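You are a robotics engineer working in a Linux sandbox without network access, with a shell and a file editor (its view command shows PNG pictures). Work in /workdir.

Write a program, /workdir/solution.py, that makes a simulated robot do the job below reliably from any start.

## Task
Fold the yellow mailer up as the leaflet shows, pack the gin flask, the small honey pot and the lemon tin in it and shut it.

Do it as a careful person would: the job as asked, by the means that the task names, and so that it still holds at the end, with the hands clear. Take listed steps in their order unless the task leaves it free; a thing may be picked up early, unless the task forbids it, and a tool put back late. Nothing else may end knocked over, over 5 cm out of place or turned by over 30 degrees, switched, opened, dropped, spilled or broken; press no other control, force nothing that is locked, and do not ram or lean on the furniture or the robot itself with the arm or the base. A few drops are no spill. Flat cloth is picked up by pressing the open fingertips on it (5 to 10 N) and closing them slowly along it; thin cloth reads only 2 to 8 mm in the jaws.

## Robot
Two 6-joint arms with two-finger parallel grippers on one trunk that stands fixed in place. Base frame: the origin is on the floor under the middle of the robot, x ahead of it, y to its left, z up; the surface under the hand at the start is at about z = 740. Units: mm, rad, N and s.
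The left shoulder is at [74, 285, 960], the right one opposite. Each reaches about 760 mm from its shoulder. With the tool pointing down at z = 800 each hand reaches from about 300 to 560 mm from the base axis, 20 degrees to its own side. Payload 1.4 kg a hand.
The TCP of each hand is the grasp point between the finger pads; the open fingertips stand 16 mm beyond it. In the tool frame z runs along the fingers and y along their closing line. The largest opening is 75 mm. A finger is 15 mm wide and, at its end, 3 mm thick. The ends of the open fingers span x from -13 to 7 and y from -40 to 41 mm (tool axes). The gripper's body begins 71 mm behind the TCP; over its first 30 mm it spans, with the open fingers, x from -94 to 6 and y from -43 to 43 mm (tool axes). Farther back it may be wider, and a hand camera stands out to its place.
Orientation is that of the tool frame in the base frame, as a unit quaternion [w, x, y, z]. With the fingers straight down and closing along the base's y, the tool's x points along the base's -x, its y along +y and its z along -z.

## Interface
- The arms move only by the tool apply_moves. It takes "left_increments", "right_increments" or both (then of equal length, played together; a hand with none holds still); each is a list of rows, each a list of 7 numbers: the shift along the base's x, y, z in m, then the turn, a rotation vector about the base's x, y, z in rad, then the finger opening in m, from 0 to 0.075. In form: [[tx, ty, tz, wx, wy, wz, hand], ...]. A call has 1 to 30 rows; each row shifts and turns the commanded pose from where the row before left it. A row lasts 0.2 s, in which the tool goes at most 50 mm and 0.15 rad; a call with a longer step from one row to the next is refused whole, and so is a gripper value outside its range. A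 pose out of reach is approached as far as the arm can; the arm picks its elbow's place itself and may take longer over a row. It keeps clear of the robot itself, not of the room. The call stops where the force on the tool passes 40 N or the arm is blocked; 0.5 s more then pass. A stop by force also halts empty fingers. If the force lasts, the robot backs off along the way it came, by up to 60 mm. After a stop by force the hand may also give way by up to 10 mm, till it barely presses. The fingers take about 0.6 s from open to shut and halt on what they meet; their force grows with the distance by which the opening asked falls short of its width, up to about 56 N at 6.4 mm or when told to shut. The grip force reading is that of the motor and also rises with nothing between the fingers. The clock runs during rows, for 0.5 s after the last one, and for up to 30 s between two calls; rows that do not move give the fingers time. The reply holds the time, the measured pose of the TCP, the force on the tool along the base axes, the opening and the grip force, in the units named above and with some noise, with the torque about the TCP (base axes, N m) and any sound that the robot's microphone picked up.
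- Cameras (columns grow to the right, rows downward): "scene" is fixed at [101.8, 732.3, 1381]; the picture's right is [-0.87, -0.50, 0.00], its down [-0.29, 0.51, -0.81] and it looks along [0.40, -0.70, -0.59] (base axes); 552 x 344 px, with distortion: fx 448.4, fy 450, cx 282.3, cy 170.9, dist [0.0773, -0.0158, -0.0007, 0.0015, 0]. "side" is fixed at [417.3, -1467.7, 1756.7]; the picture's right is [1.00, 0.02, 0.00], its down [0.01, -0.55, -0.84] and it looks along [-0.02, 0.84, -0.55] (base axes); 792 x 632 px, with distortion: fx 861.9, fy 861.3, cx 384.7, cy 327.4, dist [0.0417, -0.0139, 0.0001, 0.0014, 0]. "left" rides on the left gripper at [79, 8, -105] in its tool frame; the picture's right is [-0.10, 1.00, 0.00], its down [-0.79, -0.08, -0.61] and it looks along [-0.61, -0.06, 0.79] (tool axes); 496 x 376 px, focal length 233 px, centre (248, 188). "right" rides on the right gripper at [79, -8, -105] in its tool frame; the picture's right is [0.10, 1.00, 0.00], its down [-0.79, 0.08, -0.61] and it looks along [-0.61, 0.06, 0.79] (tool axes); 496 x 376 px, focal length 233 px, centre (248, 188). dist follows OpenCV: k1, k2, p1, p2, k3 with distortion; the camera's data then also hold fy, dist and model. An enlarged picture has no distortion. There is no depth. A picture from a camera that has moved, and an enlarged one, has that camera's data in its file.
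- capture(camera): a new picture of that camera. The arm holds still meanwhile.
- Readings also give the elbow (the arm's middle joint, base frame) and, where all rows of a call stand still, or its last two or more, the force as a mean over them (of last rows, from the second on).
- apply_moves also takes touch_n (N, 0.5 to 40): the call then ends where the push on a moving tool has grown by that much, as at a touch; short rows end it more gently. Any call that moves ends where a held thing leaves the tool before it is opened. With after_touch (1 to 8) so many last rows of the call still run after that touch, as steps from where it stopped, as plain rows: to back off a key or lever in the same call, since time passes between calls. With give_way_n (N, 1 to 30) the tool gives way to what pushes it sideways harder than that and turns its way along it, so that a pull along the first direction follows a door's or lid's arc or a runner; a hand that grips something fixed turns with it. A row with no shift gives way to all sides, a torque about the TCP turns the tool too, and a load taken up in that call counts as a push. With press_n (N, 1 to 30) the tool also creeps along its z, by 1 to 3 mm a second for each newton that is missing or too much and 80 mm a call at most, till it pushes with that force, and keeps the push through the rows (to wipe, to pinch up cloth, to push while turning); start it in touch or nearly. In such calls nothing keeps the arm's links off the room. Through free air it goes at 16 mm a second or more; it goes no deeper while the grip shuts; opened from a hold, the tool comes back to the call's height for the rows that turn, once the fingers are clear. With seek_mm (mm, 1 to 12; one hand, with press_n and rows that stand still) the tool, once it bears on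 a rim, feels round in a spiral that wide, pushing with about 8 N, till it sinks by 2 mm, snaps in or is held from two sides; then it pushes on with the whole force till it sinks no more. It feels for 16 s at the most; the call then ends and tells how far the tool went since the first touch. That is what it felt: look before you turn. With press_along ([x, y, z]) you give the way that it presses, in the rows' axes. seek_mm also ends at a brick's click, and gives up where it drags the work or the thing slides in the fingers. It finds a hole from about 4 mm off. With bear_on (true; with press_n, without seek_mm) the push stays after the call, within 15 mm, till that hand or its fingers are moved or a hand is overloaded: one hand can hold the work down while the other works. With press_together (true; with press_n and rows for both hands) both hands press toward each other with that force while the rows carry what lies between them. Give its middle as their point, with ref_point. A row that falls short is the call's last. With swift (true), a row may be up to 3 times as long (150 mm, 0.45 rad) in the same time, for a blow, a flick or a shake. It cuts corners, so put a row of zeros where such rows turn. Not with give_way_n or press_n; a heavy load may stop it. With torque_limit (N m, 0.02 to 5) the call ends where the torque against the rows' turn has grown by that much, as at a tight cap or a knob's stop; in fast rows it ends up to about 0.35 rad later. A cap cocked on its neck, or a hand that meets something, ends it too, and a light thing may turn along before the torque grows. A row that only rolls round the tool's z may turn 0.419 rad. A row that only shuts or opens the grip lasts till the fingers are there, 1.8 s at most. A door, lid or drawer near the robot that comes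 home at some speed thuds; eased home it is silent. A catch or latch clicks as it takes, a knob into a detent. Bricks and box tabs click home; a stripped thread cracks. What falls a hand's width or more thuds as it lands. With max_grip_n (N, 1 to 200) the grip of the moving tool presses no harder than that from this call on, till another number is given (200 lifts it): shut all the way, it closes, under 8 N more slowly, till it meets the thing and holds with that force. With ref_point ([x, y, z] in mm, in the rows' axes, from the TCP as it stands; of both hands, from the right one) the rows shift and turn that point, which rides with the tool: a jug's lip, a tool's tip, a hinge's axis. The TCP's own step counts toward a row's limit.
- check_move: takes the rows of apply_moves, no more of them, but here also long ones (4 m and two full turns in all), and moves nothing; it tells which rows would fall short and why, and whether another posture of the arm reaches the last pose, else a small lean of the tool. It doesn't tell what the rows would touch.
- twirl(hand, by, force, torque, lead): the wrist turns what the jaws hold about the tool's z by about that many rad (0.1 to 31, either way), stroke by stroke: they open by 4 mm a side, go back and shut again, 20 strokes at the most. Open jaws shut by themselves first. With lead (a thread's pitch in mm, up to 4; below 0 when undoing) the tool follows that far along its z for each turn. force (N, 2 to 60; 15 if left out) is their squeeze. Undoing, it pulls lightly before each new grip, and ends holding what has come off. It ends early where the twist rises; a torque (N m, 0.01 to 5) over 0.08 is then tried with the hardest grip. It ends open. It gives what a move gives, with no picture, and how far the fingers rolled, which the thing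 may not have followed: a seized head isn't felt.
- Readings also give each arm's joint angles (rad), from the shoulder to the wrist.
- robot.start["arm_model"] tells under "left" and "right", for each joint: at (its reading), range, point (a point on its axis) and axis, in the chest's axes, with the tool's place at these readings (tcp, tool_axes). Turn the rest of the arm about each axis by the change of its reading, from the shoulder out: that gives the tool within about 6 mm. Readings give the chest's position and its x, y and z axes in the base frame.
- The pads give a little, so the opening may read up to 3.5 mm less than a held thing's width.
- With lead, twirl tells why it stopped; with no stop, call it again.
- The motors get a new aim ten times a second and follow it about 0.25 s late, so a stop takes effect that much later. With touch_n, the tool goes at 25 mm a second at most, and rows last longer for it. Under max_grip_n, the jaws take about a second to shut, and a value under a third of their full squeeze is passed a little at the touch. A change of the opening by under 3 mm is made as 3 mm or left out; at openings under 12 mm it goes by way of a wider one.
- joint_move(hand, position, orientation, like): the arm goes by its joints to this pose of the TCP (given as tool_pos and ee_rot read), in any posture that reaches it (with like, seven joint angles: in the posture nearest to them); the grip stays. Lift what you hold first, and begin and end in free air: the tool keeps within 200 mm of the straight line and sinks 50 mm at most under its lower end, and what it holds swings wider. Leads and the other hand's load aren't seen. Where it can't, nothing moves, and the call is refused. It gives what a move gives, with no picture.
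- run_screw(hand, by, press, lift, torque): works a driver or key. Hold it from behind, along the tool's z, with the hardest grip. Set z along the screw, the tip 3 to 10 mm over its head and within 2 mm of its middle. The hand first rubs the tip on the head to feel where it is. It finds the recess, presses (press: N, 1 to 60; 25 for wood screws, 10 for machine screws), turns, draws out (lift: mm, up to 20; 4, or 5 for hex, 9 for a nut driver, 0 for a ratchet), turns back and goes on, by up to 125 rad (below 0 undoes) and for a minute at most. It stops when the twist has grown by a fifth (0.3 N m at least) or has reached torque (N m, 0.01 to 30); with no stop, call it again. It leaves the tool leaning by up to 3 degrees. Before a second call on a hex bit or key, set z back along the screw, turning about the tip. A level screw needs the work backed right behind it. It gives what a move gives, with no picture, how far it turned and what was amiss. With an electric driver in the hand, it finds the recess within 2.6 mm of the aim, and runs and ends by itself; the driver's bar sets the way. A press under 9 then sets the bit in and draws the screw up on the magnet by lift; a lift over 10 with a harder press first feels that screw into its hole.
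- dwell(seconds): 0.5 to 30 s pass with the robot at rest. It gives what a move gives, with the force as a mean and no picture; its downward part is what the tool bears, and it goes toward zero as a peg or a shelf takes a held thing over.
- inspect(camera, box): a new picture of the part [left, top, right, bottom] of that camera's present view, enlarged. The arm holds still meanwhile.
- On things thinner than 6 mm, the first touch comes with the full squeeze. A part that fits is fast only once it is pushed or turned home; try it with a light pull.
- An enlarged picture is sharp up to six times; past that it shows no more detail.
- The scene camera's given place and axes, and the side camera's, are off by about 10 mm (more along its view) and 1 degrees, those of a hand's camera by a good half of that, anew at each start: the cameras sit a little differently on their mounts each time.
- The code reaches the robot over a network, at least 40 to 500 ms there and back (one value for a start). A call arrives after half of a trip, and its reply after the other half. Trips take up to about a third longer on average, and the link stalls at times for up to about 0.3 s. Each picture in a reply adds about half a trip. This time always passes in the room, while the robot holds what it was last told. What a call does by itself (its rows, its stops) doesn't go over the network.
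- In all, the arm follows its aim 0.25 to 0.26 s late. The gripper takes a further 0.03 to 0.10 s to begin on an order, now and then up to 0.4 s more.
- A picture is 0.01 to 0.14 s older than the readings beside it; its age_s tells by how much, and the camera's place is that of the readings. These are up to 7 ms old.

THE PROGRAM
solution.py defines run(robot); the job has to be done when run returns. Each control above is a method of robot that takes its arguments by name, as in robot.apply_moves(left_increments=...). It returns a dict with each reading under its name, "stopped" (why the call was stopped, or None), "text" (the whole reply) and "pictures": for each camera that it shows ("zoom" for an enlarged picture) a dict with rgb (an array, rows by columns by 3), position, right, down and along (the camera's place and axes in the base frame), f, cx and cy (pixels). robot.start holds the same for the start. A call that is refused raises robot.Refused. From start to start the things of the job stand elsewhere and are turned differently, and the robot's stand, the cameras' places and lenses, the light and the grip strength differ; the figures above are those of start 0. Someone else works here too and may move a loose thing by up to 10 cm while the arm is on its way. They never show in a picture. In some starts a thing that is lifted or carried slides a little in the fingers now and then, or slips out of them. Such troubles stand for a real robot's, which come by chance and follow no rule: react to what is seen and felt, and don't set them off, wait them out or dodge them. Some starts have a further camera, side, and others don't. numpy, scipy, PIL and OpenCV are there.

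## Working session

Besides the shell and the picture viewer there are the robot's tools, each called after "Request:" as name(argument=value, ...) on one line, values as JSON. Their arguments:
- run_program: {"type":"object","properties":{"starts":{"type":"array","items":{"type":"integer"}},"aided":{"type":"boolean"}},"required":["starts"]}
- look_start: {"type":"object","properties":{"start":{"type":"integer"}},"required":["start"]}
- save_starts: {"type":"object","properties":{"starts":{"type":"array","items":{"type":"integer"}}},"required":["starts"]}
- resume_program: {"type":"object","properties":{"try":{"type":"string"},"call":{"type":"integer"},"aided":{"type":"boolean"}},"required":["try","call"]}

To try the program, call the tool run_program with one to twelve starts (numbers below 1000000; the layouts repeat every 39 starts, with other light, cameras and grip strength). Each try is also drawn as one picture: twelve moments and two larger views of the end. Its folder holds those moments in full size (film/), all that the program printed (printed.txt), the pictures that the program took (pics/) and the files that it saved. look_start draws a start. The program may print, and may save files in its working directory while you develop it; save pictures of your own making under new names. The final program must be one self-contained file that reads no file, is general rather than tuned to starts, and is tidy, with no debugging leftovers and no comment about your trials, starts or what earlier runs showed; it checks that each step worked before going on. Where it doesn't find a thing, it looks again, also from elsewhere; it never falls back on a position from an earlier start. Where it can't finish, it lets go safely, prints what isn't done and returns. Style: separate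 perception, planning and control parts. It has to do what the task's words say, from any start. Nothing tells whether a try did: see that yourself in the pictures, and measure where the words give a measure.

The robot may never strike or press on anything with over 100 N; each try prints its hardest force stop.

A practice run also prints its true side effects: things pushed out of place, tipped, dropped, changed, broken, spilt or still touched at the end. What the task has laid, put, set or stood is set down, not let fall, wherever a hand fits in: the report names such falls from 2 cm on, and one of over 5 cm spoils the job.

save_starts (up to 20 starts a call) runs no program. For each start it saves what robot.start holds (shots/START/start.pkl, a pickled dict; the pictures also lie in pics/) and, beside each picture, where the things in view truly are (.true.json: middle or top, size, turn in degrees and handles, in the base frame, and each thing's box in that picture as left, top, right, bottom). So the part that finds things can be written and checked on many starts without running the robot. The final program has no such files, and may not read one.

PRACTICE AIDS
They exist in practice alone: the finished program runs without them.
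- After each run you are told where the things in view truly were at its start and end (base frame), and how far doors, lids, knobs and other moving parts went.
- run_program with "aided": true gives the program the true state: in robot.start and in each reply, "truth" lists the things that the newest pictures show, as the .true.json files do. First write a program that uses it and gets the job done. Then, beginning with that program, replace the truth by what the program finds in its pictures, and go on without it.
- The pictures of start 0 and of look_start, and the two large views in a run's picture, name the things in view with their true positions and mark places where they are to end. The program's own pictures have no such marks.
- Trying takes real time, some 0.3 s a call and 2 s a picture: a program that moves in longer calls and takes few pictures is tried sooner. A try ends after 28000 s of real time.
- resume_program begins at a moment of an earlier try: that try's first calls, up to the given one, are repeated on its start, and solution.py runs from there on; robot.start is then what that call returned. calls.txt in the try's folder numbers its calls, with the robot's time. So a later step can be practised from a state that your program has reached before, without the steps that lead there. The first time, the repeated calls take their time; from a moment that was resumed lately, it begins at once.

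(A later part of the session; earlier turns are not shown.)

```bash
cd /workdir && cat dev/ops.py
```

```text
from ctl import *
HAND={1:'right',-1:'left'}; SIDE={1:'R',-1:'L'}
class Side:
    """mirrored view of the box frame: s=1 right hand and right side"""
    def __init__(m,e,s): m.e=e; m.s=s; m.h=HAND[s]; m.o=HAND[-s]; m.k=SIDE[s]
    def B(m,x,y,z): return m.e.B(m.s*x,y,z)
    def V(m,x,y,z): return m.e.V(m.s*x,y,z)
    def R(m,yaw,pitch,roll): return m.e.RB(m.s*yaw,pitch,m.s*roll)
    def go(m,w,**kw): m.e.path(**{m.h:w},**kw)
    def outer(m,w,z=16,x=0): return np.array([x,-m.s*w/2,z])
    def up(m,z,**kw): p=m.e.tgt[m.h].p.copy(); p[2]=max(p[2],741.5+z); return W(p,F=(0,0,0),**kw)
def hold(m,x=45,y=10,w=70,F=20):
    m.go([m.up(90),W(m.B(x,y,90),m.R(90,35,0),w)]); m.go([W(m.B(x,y,4)),W(F=m.V(0,0,-F))],step=20)
def park(m): m.go(W(F=(0,0,0))); m.go([m.up(100),W(m.B(190,-10,130),m.R(0,15,0))])
def scoop(m,x,y,pitch,w=36,F=6):
    e=m.e; R=m.R(0,pitch,12); a=e.low(R,w)
    m.go([m.up(75),W(m.B(x+10,y,75),R,w,at=a),W(m.B(x+6,y,7),at=a)]); e.settle(m.h)
    m.go([W(m.B(x+6,y,-1),at=a),W(F=m.V(0,0,-6)),W(m.B(x,y,-1),at=a,F=m.V(-F,0,-6)),W(F=m.V(-F,0,-3)),W(F=m.V(-F,0,0))],step=3)
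    return a
def polar(m,x0,y,t,r,at,off=0,fr=0,ft=0,**kw):
    t=np.radians(t); u=np.array([np.cos(t),0,np.sin(t)]); d=np.array([-u[2],0,u[0]])
    return W(m.B(*([x0,y,0]+u*r-d*off)),F=m.V(*(d*ft-u*fr)),at=at,**kw)
def ear(m,name,y,pitch):
    e=m.e; P=[name+m.k]; a=scoop(m,139,y,pitch)
    m.go([polar(m,90,y,t,49,a,fr=6,ft=min(t/10,1.5)) for t in(2,5,8,12,16,20,26,32,40,50,60)],step=2); e.show(m.h,'60',P,a)
    m.go([polar(m,90,y,t,r,a,1.5,fr,2) for t,r,fr in((66,44,3),(75,39,0),(90,38,0),(105,38,0),(120,38,0),(135,38,0),(150,38,0),(165,38,0),(178,38,0))],step=7); e.show(m.h,'178',P,a)
    m.go(polar(m,90,y,179,38,a,1.5,0,7),hold=1); e.show(m.h,'press',P,a)
    m.go([polar(m,90,y,t,40,a,1.5,0,max(0,t-90)/45) for t in range(165,70,-15)]+[polar(m,90,y,75,70,a)],step=10); e.show(m.h,'off',P,a)
def flap(m,pitch=0):
    e=m.e; P=[k+m.k for k in('out','top','in')]; a=scoop(m,213,0,pitch)
    m.go([polar(m,155,0,t,58,a,fr=6,ft=min(t/14,1)) for t in(3,8,14,22,32,44,56,68)],step=2); e.show(m.h,'68',P,a)
    m.go([W(F=(0,0,0)),polar(m,155,0,45,80,a)]); e.show(m.h,'off',P,a)
def onear(m,wall,th,s,t,x=90):
    """point of an ear (at 90 deg) when its wall stands at th; wall=-1 front, 1 back"""
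    th=np.radians(th); return m.B(x,wall*(54+s*np.cos(th)-t*np.sin(th)),s*np.sin(th)+t*np.cos(th))
def grab(m,wall,th,pitch,s=26,t=24,tag=''):
    e=m.e; name='front' if wall<0 else 'back'; P=[name,name[0]+'e'+m.k]; R=m.R(0,pitch,0)
    x=90+t*np.cos(np.radians(e.A.get(P[1],95)))
    G=lambda d,**kw: W(onear(m,wall,th,s,t,x)-d*R[:,2],R,at=(0,0,14),**kw)
    m.go([m.up(90),W(G(65).p,m.R(0,max(pitch,10),0),30),G(42)],free=True); e.settle(m.h); m.go(G(0),step=12)
    m.go(W(w=0),hold=3); e.show(m.h,'pinch',P,(0,0,14))
def drop(m,d=55): m.go(W(w=28,F=(0,0,0)),hold=2); m.go(away(m.e,m.h,d))
def stroke(m,wall,deg,F=0,to=None):
    e=m.e; name='front' if wall<0 else 'back'; P=[name,name[0]+'e'+m.k]
    ws=swing(e,m.h,(0,wall*54,0),(wall,0,0),deg,F=m.V(0,0,-F))
    if to is not None:
        for k,w in enumerate(ws):
            f=(k+1)/len(ws); r=Rz((to[2]-e.yaw)*f); w.p=e.c+f*(np.array([*to[:2],741.5])-e.c)+r@(w.p-e.c); w.R=r@w.R
    m.go(ws,step=10); e.sync(); e.show(m.h,'swing',P); e.log('   box',e.c,e.yaw)
def carry(m,c,yaw):
    e=m.e; t=e.tgt[m.h]; out=[]
    for f in np.linspace(0,1,6)[1:]:
        r=Rz((yaw-e.yaw)*f); out.append(W(e.c+f*(np.array([*c,741.5])-e.c)+r@(t.p-e.c)+[0,0,2*(f<1)],r@t.R))
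    m.go(out,step=12); e.sync()
def chamfer(wall,th,t):
    s=54-(t-24.5)*15/24.5; th=np.radians(th); return np.array([wall*(54+s*np.cos(th)-t*np.sin(th)),s*np.sin(th)+t*np.cos(th)])
def span(m,a,b,x,pitch=0,dz=0,**kw):
    """fingertips on the points a (front) and b (back), given as (y,z)"""
    d=b-a; R=m.R(90,pitch,0); R=rv(m.e.V(1,0,0)*np.arctan2(d[1],d[0]))@R
    return W(m.B(x,*((a+b)/2+[0,dz])),R,np.hypot(*d)-3,**kw)
def wallgrip(m,f,d=0,x=55,**kw): s=m.s; return onpanel(m.e,'front',{'front':f},(s*(x+.42*d),-96-.9*d),(-s*.42,.9),(s,0),**kw)
def TR(m,pitch,roll): return rv(m.e.V(0,1,0)*np.radians(m.s*roll))@m.R(0,pitch,0)
def onin(al,be,ga,r,off=1.5):
    Q,t=panel_frames({'outR':al,'topR':be,'inR':ga})['inR']; return (Q@[158.2+r,0,-off]+t)[[0,2]],Q[:,2]
def tipat(m,P,pitch,roll,w,inner=False,y=-4,**kw):
    """lowest end corner of the outer (or inner) finger's pad at P=(x,z)"""
    return W(m.B(P[0],y,P[1]),TR(m,pitch,roll),w,at=np.array([5.*(pitch>10),(1 if inner else -1)*m.s*w/2,16]),**kw)
def strad(m,O,I,pitch,**kw):
    d=np.array(I,float)-O; return tipat(m,O,pitch,np.degrees(np.arctan2(d[1],-d[0])),np.hypot(*d),**kw)
def pass_a(m,pitch=35):
    e=m.e; P=[k+m.k for k in('out','top','in')]+['front','back']; b0=e.A[P[1]]
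    def fn(k): p,n=onin(*k[:4]); return tipat(m,p,pitch,k[4],k[5]),m.V(*n)
    m.go([W(m.B(170,-50,110),TR(m,pitch,20),44),tipat(m,(232,40),pitch,42,44),tipat(m,(226,5),pitch,42,44)],free=True); e.settle(m.h)
    m.go([tipat(m,(208,5),pitch,42,44),fn((0,14,0,42,42,44))[0]],step=6); e.show(m.h,'under',P)
    f=follow(e,m.h,fn,keys([(0,14,0,42,42,44),(10,36,3,39,42,44),(45,42,6,36,35,44),(90,48,8,36,25,44),(92,92,10,36,15,44)],[1,2,2,2]),P,0.3)
    m.go([fn(k)[0] for k in keys([(92,90,10,36,15,44),(42,35,0,36,35,44)],6)]+[W(F=(0,0,0))],step=15)
    m.go(away(e,m.h,45)); e.show(m.h,'off',P)
def pass_b(m,pitch=35):
    e=m.e; P=[k+m.k for k in('out','top','in')]+['front','back']; a0=[e.A[k] for k in P[:3]]
    I=lambda *k: onin(*k,2.5)[0]
    lead=lambda *k,**kw: strad(m,I(*k)+[48,-34],I(*k),pitch,**kw)
    w=lead(a0[0]-10,a0[1]-8,0,34); m.go([W(w.p+[0,0,35],w.R,w.w,at=w.at),w],free=True); e.settle(m.h)
    m.go([lead(*k,34,F=m.V(-1,0,-1)) for k in keys([(a0[0],a0[1],0),(88,80,6)],3)],step=6); e.show(m.h,'lead',P)
    m.go([strad(m,(95,o),I(*k),pitch,F=m.V(-1,0,-2)) for o,k in [(30,(90,85,6,35)),(30,(90,95,12,36)),(28,(90,97,25,38)),(26,(90,97,40,40)),(22,(90,95,58,43))]],step=6); e.show(m.h,58,P)
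    G=lambda roll,w,**kw: tipat(m,(97,18),pitch,roll,w,**kw)
    m.go(G(-5,26,F=(0,0,0)),hold=2); e.show(m.h,26,P)
    m.go(G(-5,14),hold=1); m.go(W(w=0),hold=3); e.show(m.h,'shut',P); e.mark('shut')
    seat(m)
def seat(m):
    e=m.e; P=[k+m.k for k in('out','top','in')]+['front','back']
    m.go(W(w=0),hold=3,max_grip_n=10); e.show(m.h,'light',P); e.log(e.r[m.h+'_gripper_force'])
    for F in(8,14,20): m.go(W(F=(0,0,-F)),hold=1); e.show(m.h,F,P)
    m.go(W(F=(0,0,0)),max_grip_n=200)
    m.go(W(w=26),hold=3); e.show(m.h,'open',P); e.sync()
    m.go([W(m.B(90,-10,45),m.R(0,35,0),26),W(m.B(90,-10,75))]); e.show(m.h,'off',P)
    m.go([W(m.B(90,0,72),m.R(0,35,0),0)],hold=3); m.go([W(m.B(90,0,61)),W(F=(0,0,-13))],step=5,hold=2); e.show(m.h,'press',P)
    m.go([W(F=(0,0,0)),W(m.B(90,0,72))]); e.show(m.h,'done',P)
def holdwall(m,pitch=35):
    e=m.e; m.go([W(m.B(90,-10,75),m.R(0,pitch,0),30)],hold=2); m.go([W(m.B(90,-4,36))],step=12); m.go(W(w=0),hold=3); m.go(W(F=(0,0,-5)))
def nudge(m,wall,pitch=35):
    e=m.e; y=wall*22+(2 if wall<0 else -8)
    m.go([tipat(m,(108,70),pitch,0,40,y=y),tipat(m,(108,25),pitch,0,40,y=y),tipat(m,(80,25),pitch,0,40,y=y),tipat(m,(108,25),pitch,0,40,y=y)],step=12,free=True)
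def turn(m,c,yaw):
    e=m.e; e.sync(); m.go([W(m.B(110,-30,200),m.R(0,35,0),30),W(m.B(100,-30,100))],free=True); m.go([W(m.B(90,-10,72))],hold=2); m.go([W(m.B(90,-4,38))],step=12); m.go(W(w=0),hold=3,max_grip_n=200)
    carry(m,c,yaw); m.go(W(w=30),hold=2); m.go([W(m.B(90,-15,80)),W(m.B(110,-30,230)),W(np.array([330,-m.s*300,970.]),tool(0,20,0))],free=True); e.sync(); e.log('box',e.c,e.yaw)
def put(m,p,yaw,z,to,w,grip):
    e=m.e; Z=np.array([0,0,1.]); to=np.array(to)+[0,0,z+1.5]
    m.go([m.up(130),W(p+110*Z,tool(yaw,0,0),75),W(p+45*Z)]); e.settle(m.h); m.go(W(p+z*Z),step=10); m.go(W(w=0),hold=3,max_grip_n=grip); e.log(e.r[m.h+'_width'],e.tip(m.h)[0]-p)
    m.go([W(p+150*Z),W(m.B(200,60,170),m.R(90,0,-4)),W(m.B(150,-15,150)),W(m.B(to[0]+30,-30,110),m.R(90,0,-4)),W(m.B(to[0],to[1]-4,85))],free=True); e.settle(m.h)
    m.go(W(m.B(*to)+12*Z),step=12,free=True); e.settle(m.h); m.go(W(m.B(*to)),step=6); e.show(m.h,'down',[]); m.go(W(w=w),hold=3); m.go([W(m.B(to[0],to[1]-4,90)),W(m.B(to[0]+30,-30,110)),W(m.B(150,-15,150)),W(m.B(200,60,170)),W(np.array([330,-m.s*300,930.]),tool(0,20,0))],free=True); e.sync()
    e.look('side',(0,0,40),110); e.log([(t['name'],e.inB(np.array(t['centre']))) for t in e.r['truth'] if 'mailer' not in t['name'] and 'centre' in t],e.c,e.yaw)
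def wing(m,w=56):
    e=m.e; P=['wing'+m.k,'lid','back']; a=np.array([0,-m.s*w/2,16]); 
    def K(t,r,yaw,f=0,off=2,z=120):
        t=np.radians(t); u=np.array([np.cos(t),-np.sin(t),0]); n=np.array([-np.sin(t),-np.cos(t),0])
        return W(m.B(*([82,54,z]+r*u-off*n)),m.R(yaw,60,0),w,m.V(*n*f),a)
    m.go([W(m.B(200,10,170),m.R(60,45,0),w),K(-8,80,78,z=130),K(-12,36,78)],free=True); e.settle(m.h); e.show(m.h,'at',P,a); e.look('side',(40*m.s,20,100),130)
    for seg in([(0,36,78,1),(15,36,78,1.5),(30,36,78,1.5),(45,36,78,1.5)],[(60,36,78,1.5),(75,36,78,1.5),(90,36,75,1.5)],[(105,36,70,1.5),(120,36,65,1.5),(135,36,60,1.5)],[(150,36,55,1.5),(165,36,50,1.5),(180,36,50,2)]):
        m.go([K(*k) for k in seg],step=6); e.show(m.h,seg[-1][0],P,a)
    m.go([K(t,38,y,0) for t,y in((160,50),(140,55),(120,60),(100,65),(80,65))]+[K(70,80,65)],step=10); e.show(m.h,'off',P,a); e.look('side',(40*m.s,20,100),130)
    m.go([W(m.B(200,-10,170),m.R(60,45,0)),W(np.array([330,-m.s*300,930.]),tool(0,20,0))],free=True); e.sync()
def tuck(m,beta=70):
    e=m.e; P=['tuck','lid','back']; b=np.radians(beta); l=e.A.get('lid',0)
    def K(ph,lid,d=0,**kw): return onpanel(e,'tuck',dict(back=90,lid=lid,tuck=ph),(m.s*(15+d*np.cos(b)),248+d*np.sin(b)),(-m.s*np.cos(b),-np.sin(b)),(m.s*np.sin(b),-np.cos(b)),**kw)
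    w=K(0,l,w=50); w.R=K(22,l).R; u=W(w.p+[0,0,35]+m.V(0,-8,0),w.R,50)
    m.go([W(m.B(100,-20,240),w.R,50),u,w],free=True); e.settle(m.h); e.look('side',(0,20,150),130); e.show(m.h,'at',P)
    m.go(K(22,l,w=0),hold=3); e.show(m.h,'pinch',P)
    for ph,lid in((45,-3),(70,-8),(92,-10)): m.go(K(ph,lid),step=8); e.show(m.h,ph,P)
    e.look('side',(0,20,150),130)
    m.go(K(70,0),step=8); m.go(W(w=50),hold=2); m.go(away(e,m.h,45)); e.show(m.h,'off',P)
    m.go([W(m.B(150,-60,200)),W(np.array([330,-m.s*300,930.]),tool(0,20,0))],free=True); e.sync()
def holdfront(m,pitch=45,y=-30):
    e=m.e; e.sync(); R=m.R(0,pitch,0); P=m.B(90,y,42)
    m.go([W(P+m.V(20,-5,110),R,30),W(P+m.V(0,-5,28))],free=True); e.settle(m.h); m.go(W(P),step=12); m.go(W(w=0),hold=3,max_grip_n=200); m.go(W(F=(0,0,-5))); e.show(m.h,'held',[])
def letgo(m):
    m.go(W(w=30,F=(0,0,0)),hold=2); m.go([W(m.e.tgt[m.h].p+m.V(0,-10,45)),W(m.e.tgt[m.h].p+m.V(70,-10,90)),W(np.array([330,-m.s*300,930.]),tool(0,20,0))],free=True)
def onwing(m,a,lid,d=0,p=62,**kw):
    p=np.radians(p); s=m.s
    return onpanel(m.e,'wing'+m.k,{'back':90,'lid':lid,'wing'+m.k:a},(s*(100+d*np.sin(p)),176+d*np.cos(p)),(-s*np.sin(p),-np.cos(p)),(s*np.cos(p),-np.sin(p)),**kw)
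def pinchwing(m):
    e=m.e; l=e.A.get('lid',0); w=onwing(m,0,l,55,w=40); w.R=onwing(m,12,l).R; u=onwing(m,0,l,w=40); u.R=w.R
    m.go([W(m.B(210,0,180),m.R(60,45,0),40),w],free=True); e.settle(m.h); m.go(u,free=True); m.go(W(w=0),hold=3,max_grip_n=200); e.show(m.h,'pinch',['wing'+m.k,'lid'])
def tuck2(m,beta=70):
    e=m.e; P=['tuck','lid','back']; b=np.radians(beta); l=e.A.get('lid',0); o=Side(e,-m.s)
    def K(ph,lid,d=0,**kw): return onpanel(e,'tuck',dict(back=90,lid=lid,tuck=ph),(m.s*(25+d*np.cos(b)),248+d*np.sin(b)),(-m.s*np.cos(b),-np.sin(b)),(m.s*np.sin(b),-np.cos(b)),**kw)
    w=K(0,l,w=50); w.R=K(22,l).R; u=W(w.p+[0,0,35]+m.V(0,-8,0),w.R,50)
    m.go([W(m.B(100,-20,240),w.R,50),u,w],free=True); e.settle(m.h); e.show(m.h,'at',P)
    m.go(K(22,l,w=0),hold=3); e.show(m.h,'pinch',P)
    for ph,lid in((45,-3),(70,-10),(100,-18)): e.path(**{m.h:K(ph,lid),o.h:onwing(o,12,lid)},step=8); e.show(m.h,ph,P)
    e.look('side',(0,20,150),130)
    e.path(**{m.h:K(60,0),o.h:onwing(o,12,0)},step=8); m.go(W(w=50),hold=2); m.go(away(e,m.h,45)); e.show(m.h,'off',P)
    m.go([W(m.B(150,-40,200))],free=True)
def both(e,fn,**kw): e.path(right=fn(Side(e,1)),left=fn(Side(e,-1)),**kw)
def twistwings(e):
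    P=['wingR','wingL','lid','tuck']
    for seg in((25,40,55),(66,78,88)): both(e,lambda m:[onwing(m,a,0) for a in seg],step=8); e.show('right',seg[-1],P)
    e.look('side',(0,20,120),130)
    both(e,lambda m:[onwing(m,a,0) for a in(75,65,55)],step=10); e.sync()
def drag(e,pitch=45):
    P=['wingR','wingL','lid','tuck']
    def K(m,a,lid,f,off=1.5,ft=0):
        Q,t=panel_frames({'back':90,'lid':lid,'wingR':a})['wingR']
        return W(m.B(*(Q@[82+32,112+76,-off]+t)),m.R(70,pitch,0),0,m.V(*(Q[:,2]*f+ft*np.array([0,-np.cos(np.radians(lid)),-np.sin(np.radians(lid))]))),(0,0,16))
    both(e,lambda m:[W(m.B(150,-10,140),m.R(40,50,0),0),K(m,45,0,0,18)],free=True); e.settle('right'); e.settle('left'); e.look('side',(0,20,120),130)
    for seg in([(50,0,1),(65,2,2),(80,5,3),(98,10,3)],[(98,20,3,1.5,1),(98,30,3,1.5,1.5)],[(98,40,3,1.5,1.5),(98,50,3,1.5,1.5)],[(98,60,3,1.5,1.5)]):
        both(e,lambda m:[K(m,*k) for k in seg],step=6); e.show('right',seg[-1],P); e.show('left',seg[-1],P)
    e.look('side',(0,20,80),130); e.mark('dragged')
    both(e,lambda m:[K(m,90,60,0,30)],step=8); e.show('right','off',P); both(e,lambda m:W(np.array([330,-m.s*300,930.]),tool(0,20,0)),free=True); e.show('right','off',P); e.look('side',(0,20,80),130); e.sync()
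def sandwich(m,a,lid,p=60,r=34,l=64,w=None,back=4,**kw):
    """front fingertip on the wing's outer face at angle a, rear finger behind the lid"""
    p=np.radians(p); s=m.s; t=np.radians(a); x=max(54,82+r*np.cos(t)+1.5*np.sin(t)); f=r*np.sin(t)-1.5*np.cos(t)+3*max(0,-np.cos(t))
    return onpanel(m.e,'lid',{'back':90,'lid':lid},(s*x,112+l,(f-back)/2),(-s*np.sin(p),-np.cos(p)),(s*np.cos(p),-np.sin(p)),w=f+back if w is None else w,**kw)
def overfold(e,top=54):
    P=['wingR','wingL','lid','tuck']
    def start(m,d): w=sandwich(m,65,0,back=12); w.p=w.p+m.V(d,0,0); return w
    both(e,lambda m:[W(m.B(190,-10,160),m.R(50,55,0),44),start(m,50)],free=True); e.settle('right'); e.settle('left'); e.look('side',(0,20,120),130)
    for seg in([65,80,95],[110,125,140],[155,170]):
        both(e,lambda m:[sandwich(m,a,0,back=np.interp(a,[65,110],[12,3])) for a in seg],step=8,hold=1); e.show('right',seg[-1],P)
    both(e,lambda m:W(w=0),hold=3); e.show('right','shut',P); e.look('side',(0,20,120),130)
    for seg in([10,20,30],np.linspace(40,top,3)): both(e,lambda m:[sandwich(m,170,a,w=0) for a in seg],step=10); e.show('right',seg[-1],P)
    e.look('side',(0,20,100),130)
    both(e,lambda m:[sandwich(m,170,a,w=0) for a in(42,30,20)],step=10)
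    def out(m): w=sandwich(m,75,20,back=8); w.p=w.p+m.V(45,0,0); return w
    both(e,lambda m:[sandwich(m,a,20,back=6) for a in(150,130,110,90)]+[out(m)],step=10); e.show('right','off',P)
    both(e,lambda m:W(np.array([330,-m.s*300,930.]),tool(0,20,0)),free=True); e.show('right','off',P); e.look('side',(0,20,80),130); e.sync()

def squeeze(m):
    e=m.e; P=['wingR','wingL','lid','tuck']
    m.go(W(w=26),hold=2); m.go(away(e,m.h,45)); e.show(m.h,'free',P); e.sync()
    w=sandwich(m,40,0,back=12); w.p=w.p+m.V(38,0,0)
    m.go([w,sandwich(m,30,0,back=12)],free=True); e.settle(m.h)
    for seg in([45,60,75,90],[105,120,135],[150,165]):
        m.go([sandwich(m,a,0,back=np.interp(a,[125,165],[14,5]),F=m.V(-np.interp(a,[45,90,135,165],[0,2.5,2.5,1]),0,0)) for a in seg],step=8,hold=1); e.show(m.h,seg[-1],P)
    m.go(sandwich(m,170,0,w=0,F=(0,0,0)),hold=3); e.show(m.h,'shut',P); e.look('side',(0,20,120),130)
def bendlid(e,top=54):
    P=['wingR','wingL','lid','tuck']
    for seg in([10,20,30],np.linspace(40,top,3)): both(e,lambda m:[sandwich(m,170,a,w=0) for a in seg],step=10); e.show('right',seg[-1],P)
    e.look('side',(0,20,100),130)
    both(e,lambda m:[sandwich(m,170,a,w=0) for a in(42,30,20)],step=10)
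    def out(m): w=sandwich(m,75,20,back=8); w.p=w.p+m.V(45,0,0); return w
    both(e,lambda m:[sandwich(m,a,20,back=6) for a in(150,130,110,90)]+[out(m)],step=10); e.show('right','off',P)
    both(e,lambda m:W(np.array([330,-m.s*300,930.]),tool(0,20,0)),free=True); e.show('right','off',P); e.look('side',(0,20,80),130); e.sync()

def ontuck(m,lid,ph,r=30,off=1.5,pitch=55,**kw):
    Q,t=panel_frames({'back':90,'lid':lid,'tuck':ph})['tuck']
    return W(m.B(*(Q@[4,216.7+r,-off]+t)),m.R(15,pitch,0),0,at=(0,0,16),**kw),m.V(*Q[:,2])
def leave(m,lid):
    w=sandwich(m,75,lid,back=8); w.p=w.p+m.V(45,0,0)
    m.go([sandwich(m,a,lid,back=6) for a in(150,130,110,90)]+[w],step=10)
def shut(e,top=68):
    R=Side(e,1); L=Side(e,-1); P=['wingR','wingL','lid','tuck']
    leave(R,0); R.go(W(R.B(170,-60,190),R.R(30,45,0),0),free=True); e.sync()
    c0,y0=e.c.copy(),e.yaw; ws=[]
    for a in(10,20,30,40,50): e.c=c0+(np.array([460,0,741.5])-c0)*a/50; e.yaw=y0+(-96-y0)*a/50; ws.append(sandwich(L,170,a,w=0))
    L.go(ws,step=10); e.A['lid']=50; e.sync(); e.show('left',50,P)
    R.go([ontuck(R,50,48,off=45)[0],ontuck(R,50,48,off=12)[0]],free=True); e.settle('right'); e.look('side',(0,0,90),130)
    f=follow(e,'right',lambda k:ontuck(R,50,k[0],pitch=k[1]),keys([(48,55),(120,62)],5),P,0.5)
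    e.look('side',(0,0,90),130); e.mark('folded')
    for lid,ph in((56,118),(62,114),(top,109)):
        w,d=ontuck(R,lid,ph,pitch=62); w.F=d*f; e.path(right=w,left=sandwich(L,170,lid,w=0),step=5); e.show('right',lid,P); e.show('left',lid,P)
    e.look('side',(0,0,70),130)
    R.go(ontuck(R,top,109,off=16,pitch=62,F=(0,0,0))[0],step=6); e.show('right','back',P)
    def on(lid,off,**kw): Q,t=panel_frames({'back':90,'lid':lid})['lid']; return W(R.B(*(Q@[15,200,-off]+t)),R.R(15,35,0),0,**kw)
    R.go([W(R.B(15,-65,125),R.R(15,45,0)),on(top,22),on(top,2,F=(0,0,-2))],step=10); e.show('right','top',P)
    L.go(W(w=11),hold=2); L.go(W(e.tgt['left'].p+L.V(60,0,12)),step=10); e.show('left','out',P); e.look('side',(0,0,70),130); e.mark('in')
    L.go(W(np.array([330,300,930.]),tool(0,20,0)))
    for lid,F in((76,3),(83,4),(90,5),(90,10)): R.go(on(lid,1.5,F=(0,0,-F)),step=5,hold=1); e.show('right',lid,P)
    R.go([on(90,1.5,F=(0,0,0)),on(90,60)],step=10,hold=5); e.show('right','off',P); e.look('side',(0,0,50),130)

def trim(e,to=83):
    P=['wingR','wingL','lid','tuck']; e.sync()
    def out(m): w=sandwich(m,75,0,back=8); w.p=w.p+m.V(40,0,0); return w
    both(e,lambda m:[sandwich(m,a,0,back=6) for a in(150,130,110,90)]+[out(m)],step=10); e.sync()
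    def at(m,d,a=to): w=onwing(m,90,0,d,w=40); w.R=onwing(m,a,0).R; return w
    both(e,lambda m:[W(m.B(125,-10,140),at(m,0,50).R,40),at(m,50),at(m,0)],free=False,step=15)
    both(e,lambda m:onwing(m,to,0,w=0),hold=3); e.show('right','trim',P); e.look('side',(0,20,120),130); e.sync()
def tuck3(m,beta=70,a=83):
    e=m.e; P=['tuck','lid','wingR','wingL']; b=np.radians(beta); o=Side(e,-m.s)
    m.go(W(w=24),hold=2); m.go(away(e,m.h,50)); e.show(m.h,'free',P)
    def K(ph,lid,d=0,**kw): return onpanel(e,'tuck',dict(back=90,lid=lid,tuck=ph),(m.s*(38+d*np.cos(b)),248+d*np.sin(b)),(-m.s*np.cos(b),-np.sin(b)),(m.s*np.sin(b),-np.cos(b)),**kw)
    w=K(0,0,w=50); w.R=K(22,0).R; u=W(w.p+[0,0,35]+m.V(0,-8,0),w.R,50)
    m.go([W(m.B(100,-20,240),w.R,50),u,w],free=True); e.settle(m.h); e.show(m.h,'at',P)
    m.go(K(22,0,w=0),hold=3); e.show(m.h,'pinch',P)
    for ph,lid in((45,-3),(70,-8),(96,-14)): e.path(**{m.h:K(ph,lid),o.h:onwing(o,a,lid)},step=8); e.show(m.h,ph,P)
    e.look('side',(0,20,150),130)
    e.path(**{m.h:K(60,0),o.h:onwing(o,a,0)},step=8); m.go(W(w=50),hold=2); m.go(away(e,m.h,45)); e.show(m.h,'off',P); e.A.setdefault('tuck',48)
    m.go([W(m.B(150,-40,200))],free=True)
    o.go(W(w=14),hold=2); o.go([away(e,o.h,45),W(o.B(170,-30,190),o.R(20,40,0)),W(np.array([330,-o.s*300,930.]),tool(0,20,0))]); e.show(o.h,'off',P); e.sync()
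def astride(m,lid,ph,rt=36,rl=72,pitch=25,x=10,gt=0,gl=0,flat=None,**kw):
    F=panel_frames({'back':90,'lid':lid,'tuck':ph}); Q,t=F['tuck']; a=(Q@[0,216.7+rt,-1.5-gt]+t)[1:]; Q,t=F['lid']; b=(Q@[0,112+rl,-1.5-gl]+t)[1:]
    if flat is not None: b=a+[flat,0]
    d=b-a; R=rv(m.e.V(1,0,0)*np.arctan2(d[1],d[0]))@m.R(90,pitch,0)
    return W(m.B(x,*(a+b)/2),R,np.hypot(*d),at=(5,0,16),**kw)
def close(m):
    e=m.e; P=['tuck','lid','wingR','wingL']; l=e.A.get('lid',0); V=lambda y,z:m.V(0,y,z)
    w=astride(m,l,48,gt=12,flat=59); m.go([W(w.p+V(-20,40),w.R,w.w,at=w.at),w],free=True); e.settle(m.h); e.look('side',(0,0,130),130)
    for seg in([(l,50,0),(l+8,58,1.5),(25,62,2)],[(35,63,2.5),(45,64,2.5)],[(55,66,2.5)]):
        m.go([astride(m,a,b,flat=59,F=V(0,-f)) for a,b,f in seg],step=6,hold=1); e.show(m.h,seg[-1],P,(5,0,16))
    e.look('side',(0,0,90),130); e.mark('astride')
    for seg in([(55,76,.7,3.5),(55,86,1.5,4)],[(55,96,2,4),(55,106,2.5,4)],[(55,116,2.5,4)]):
        m.go([astride(m,a,b,F=V(fy,-fz)) for a,b,fy,fz in seg],step=5,hold=1); e.show(m.h,seg[-1],P,(5,0,16))
    e.look('side',(0,0,90),130)
    for a,b,rt in((62,113,33),(69,108,27)): m.go(astride(m,a,b,rt),step=5,hold=1); e.show(m.h,a,P,(5,0,16))
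    e.look('side',(0,0,70),130)
    for a,b,fz in((73,102,4),(82,96,5),(90,90,6),(90,90,12)): m.go(astride(m,a,b,8,gt=18,F=V(0,-fz)),step=5,hold=1); e.show(m.h,a,P,(5,0,16))
    m.go([W(F=(0,0,0)),m.up(120)],hold=5); e.show(m.h,'off',P); m.go(W(np.array([330,-m.s*300,930.]),tool(0,20,0))); e.look('side',(0,0,50),130); e.show(m.h,'end',P)

def presstop(m,F=18,pitch=58):
    e=m.e; R=m.R(90,pitch,0); a=(5,0,16)
    m.go([W(m.B(150,0,110),R,60),W(m.B(91,0,68),at=a)],free=True); e.settle(m.h); m.go([W(m.B(91,0,59.5),at=a),W(F=(0,0,-F))],step=5); e.show(m.h,'press',[],a)
def close2(m):
    e=m.e; P=['tuck','lid','wingR','wingL']; l=e.A.get('lid',0); V=lambda y,z:m.V(0,y,z); o=Side(e,-m.s)
    w=astride(m,l,48,gt=12,flat=59); m.go([W(w.p+V(-20,40),w.R,w.w,at=w.at),w],free=True); e.settle(m.h)
    m.go([astride(m,a,b,flat=59,F=V(0,-f)) for a,b,f in[(l,50,0),(l+8,58,2.5),(20,68,4),(30,80,4.5)]],step=6,hold=1); e.show(m.h,30,P,(5,0,16))
    presstop(o); e.look('side',(0,0,90),130); e.mark('astride')
    for seg in([(37,92,1,4.5,50)],[(42,103,2,4,None)],[(46,114,2.5,4,None)],[(54,116,2.5,4,None)]):
        m.go([astride(m,a,b,F=V(fy,-fz),flat=fl) for a,b,fy,fz,fl in seg],step=5,hold=1); e.show(m.h,seg[-1],P,(5,0,16))
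    e.look('side',(0,0,90),130)
    for a,b,rt in((62,113,33),(69,108,27)): m.go(astride(m,a,b,rt),step=5,hold=1); e.show(m.h,a,P,(5,0,16))
    e.look('side',(0,0,70),130)
    for a,b,fz in((73,102,4),(82,96,5),(90,90,6),(90,90,12)): m.go(astride(m,a,b,8,gt=18,F=V(0,-fz)),step=5,hold=1); e.show(m.h,a,P,(5,0,16))
    m.go([W(F=(0,0,0)),m.up(120)],hold=5); e.show(m.h,'off',P); o.go([W(F=(0,0,0)),W(o.B(150,0,110))]); both(e,lambda m:W(np.array([330,-m.s*300,930.]),tool(0,20,0))); e.look('side',(0,0,50),130); e.show(m.h,'end',P)

def backstop(m,x=20,roll=48,F=8):
    e=m.e; R=TR(m,2,roll); a=(6,0,16)
    m.go([W(m.B(150,85,150),R,0),W(m.B(x+25,72,45),at=a),W(m.B(x,66,12),at=a)],free=True); e.settle(m.h)
    m.go([W(m.B(x,58,8),at=a),W(m.B(x,58,-3),at=a),W(F=(0,0,-F))],step=5); e.show(m.h,'stop',[],a)
def close3(m,x=-15):
    e=m.e; P=['tuck','lid','wingR','wingL']; l=e.A.get('lid',0); V=lambda y,z:m.V(0,y,z); o=Side(e,-m.s)
    backstop(o)
    w=astride(m,l,48,gt=12,flat=59,x=x); m.go([W(w.p+V(-20,40),w.R,w.w,at=w.at),w],free=True); e.settle(m.h)
    m.go([astride(m,a,b,flat=59,x=x,F=V(0,-f)) for a,b,f in[(l,50,0),(l+8,58,2.5),(20,68,3.5),(30,80,3.5)]],step=6,hold=1); e.show(m.h,30,P,(5,0,16))
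    e.look('side',(0,0,90),130); e.mark('astride')
    for seg in([(37,92,1.5,3,56)],[(42,103,3,3,52)],[(46,114,4,2.5,50)],[(54,116,4,2.5,None)]):
        m.go([astride(m,a,b,x=x,F=V(fy,-fz),flat=fl) for a,b,fy,fz,fl in seg],step=5,hold=1); e.show(m.h,seg[-1],P,(5,0,16))
    e.look('side',(0,0,90),130); e.look('left',half=200)
    for a,b,rt in((62,113,33),(69,108,27)): m.go(astride(m,a,b,rt,x=x),step=5,hold=1); e.show(m.h,a,P,(5,0,16))
    e.look('side',(0,0,70),130)
    for a,b,fz in((73,102,4),(82,96,5),(90,90,6),(90,90,12)): m.go(astride(m,a,b,8,gt=18,x=x,F=V(0,-fz)),step=5,hold=1); e.show(m.h,a,P,(5,0,16))
    m.go([W(F=(0,0,0)),m.up(120)],hold=5); e.show(m.h,'off',P); o.go([W(F=(0,0,0)),W(o.B(45,75,45)),W(o.B(150,85,150))]); both(e,lambda m:W(np.array([330,-m.s*300,930.]),tool(0,20,0))); e.look('side',(0,0,50),130); e.show(m.h,'end',P)
def presslid(m,x=0):
    e=m.e; P=['tuck','lid','wingR','wingL']; e.sync()
    def on(lid,off,**kw): Q,t=panel_frames({'back':90,'lid':lid})['lid']; return W(m.B(*(Q@[x,195,-off]+t)),m.R(45,20,0),0,**kw)
    m.go([on(70,50),on(72,8)],step=20); e.show(m.h,'top',P)
    for lid,F in((80,2),(86,4),(90,5),(92,10),(92,15)): m.go(on(lid,1.5,F=(0,0,-F)),step=5,hold=2); e.show(m.h,lid,P)
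    m.go([on(90,1.5,F=(0,0,0)),on(90,60)],step=10,hold=5); e.show(m.h,'off',P)
    m.go(W(np.array([330,-m.s*350,1000.]),tool(0,20,0)),hold=25); e.look('side',(0,0,50),130); e.show(m.h,'end',P)
```

```bash
cd /workdir; cat last.sh; ls runs | tail -5; ls runs/093*; ls shots/0
```

```text
#!/bin/bash
cat $(ls -d /workdir/runs/*|tail -1)/log.txt
090_start0
091_start0
092_start0
093_start26
093_start31
runs/093_start26:
calls.txt
film
film.png
pics
printed.txt
solution.py

runs/093_start31:
calls.txt
film
film.png
id.pkl
pics
printed.txt
solution.py
pics
start.pkl
```

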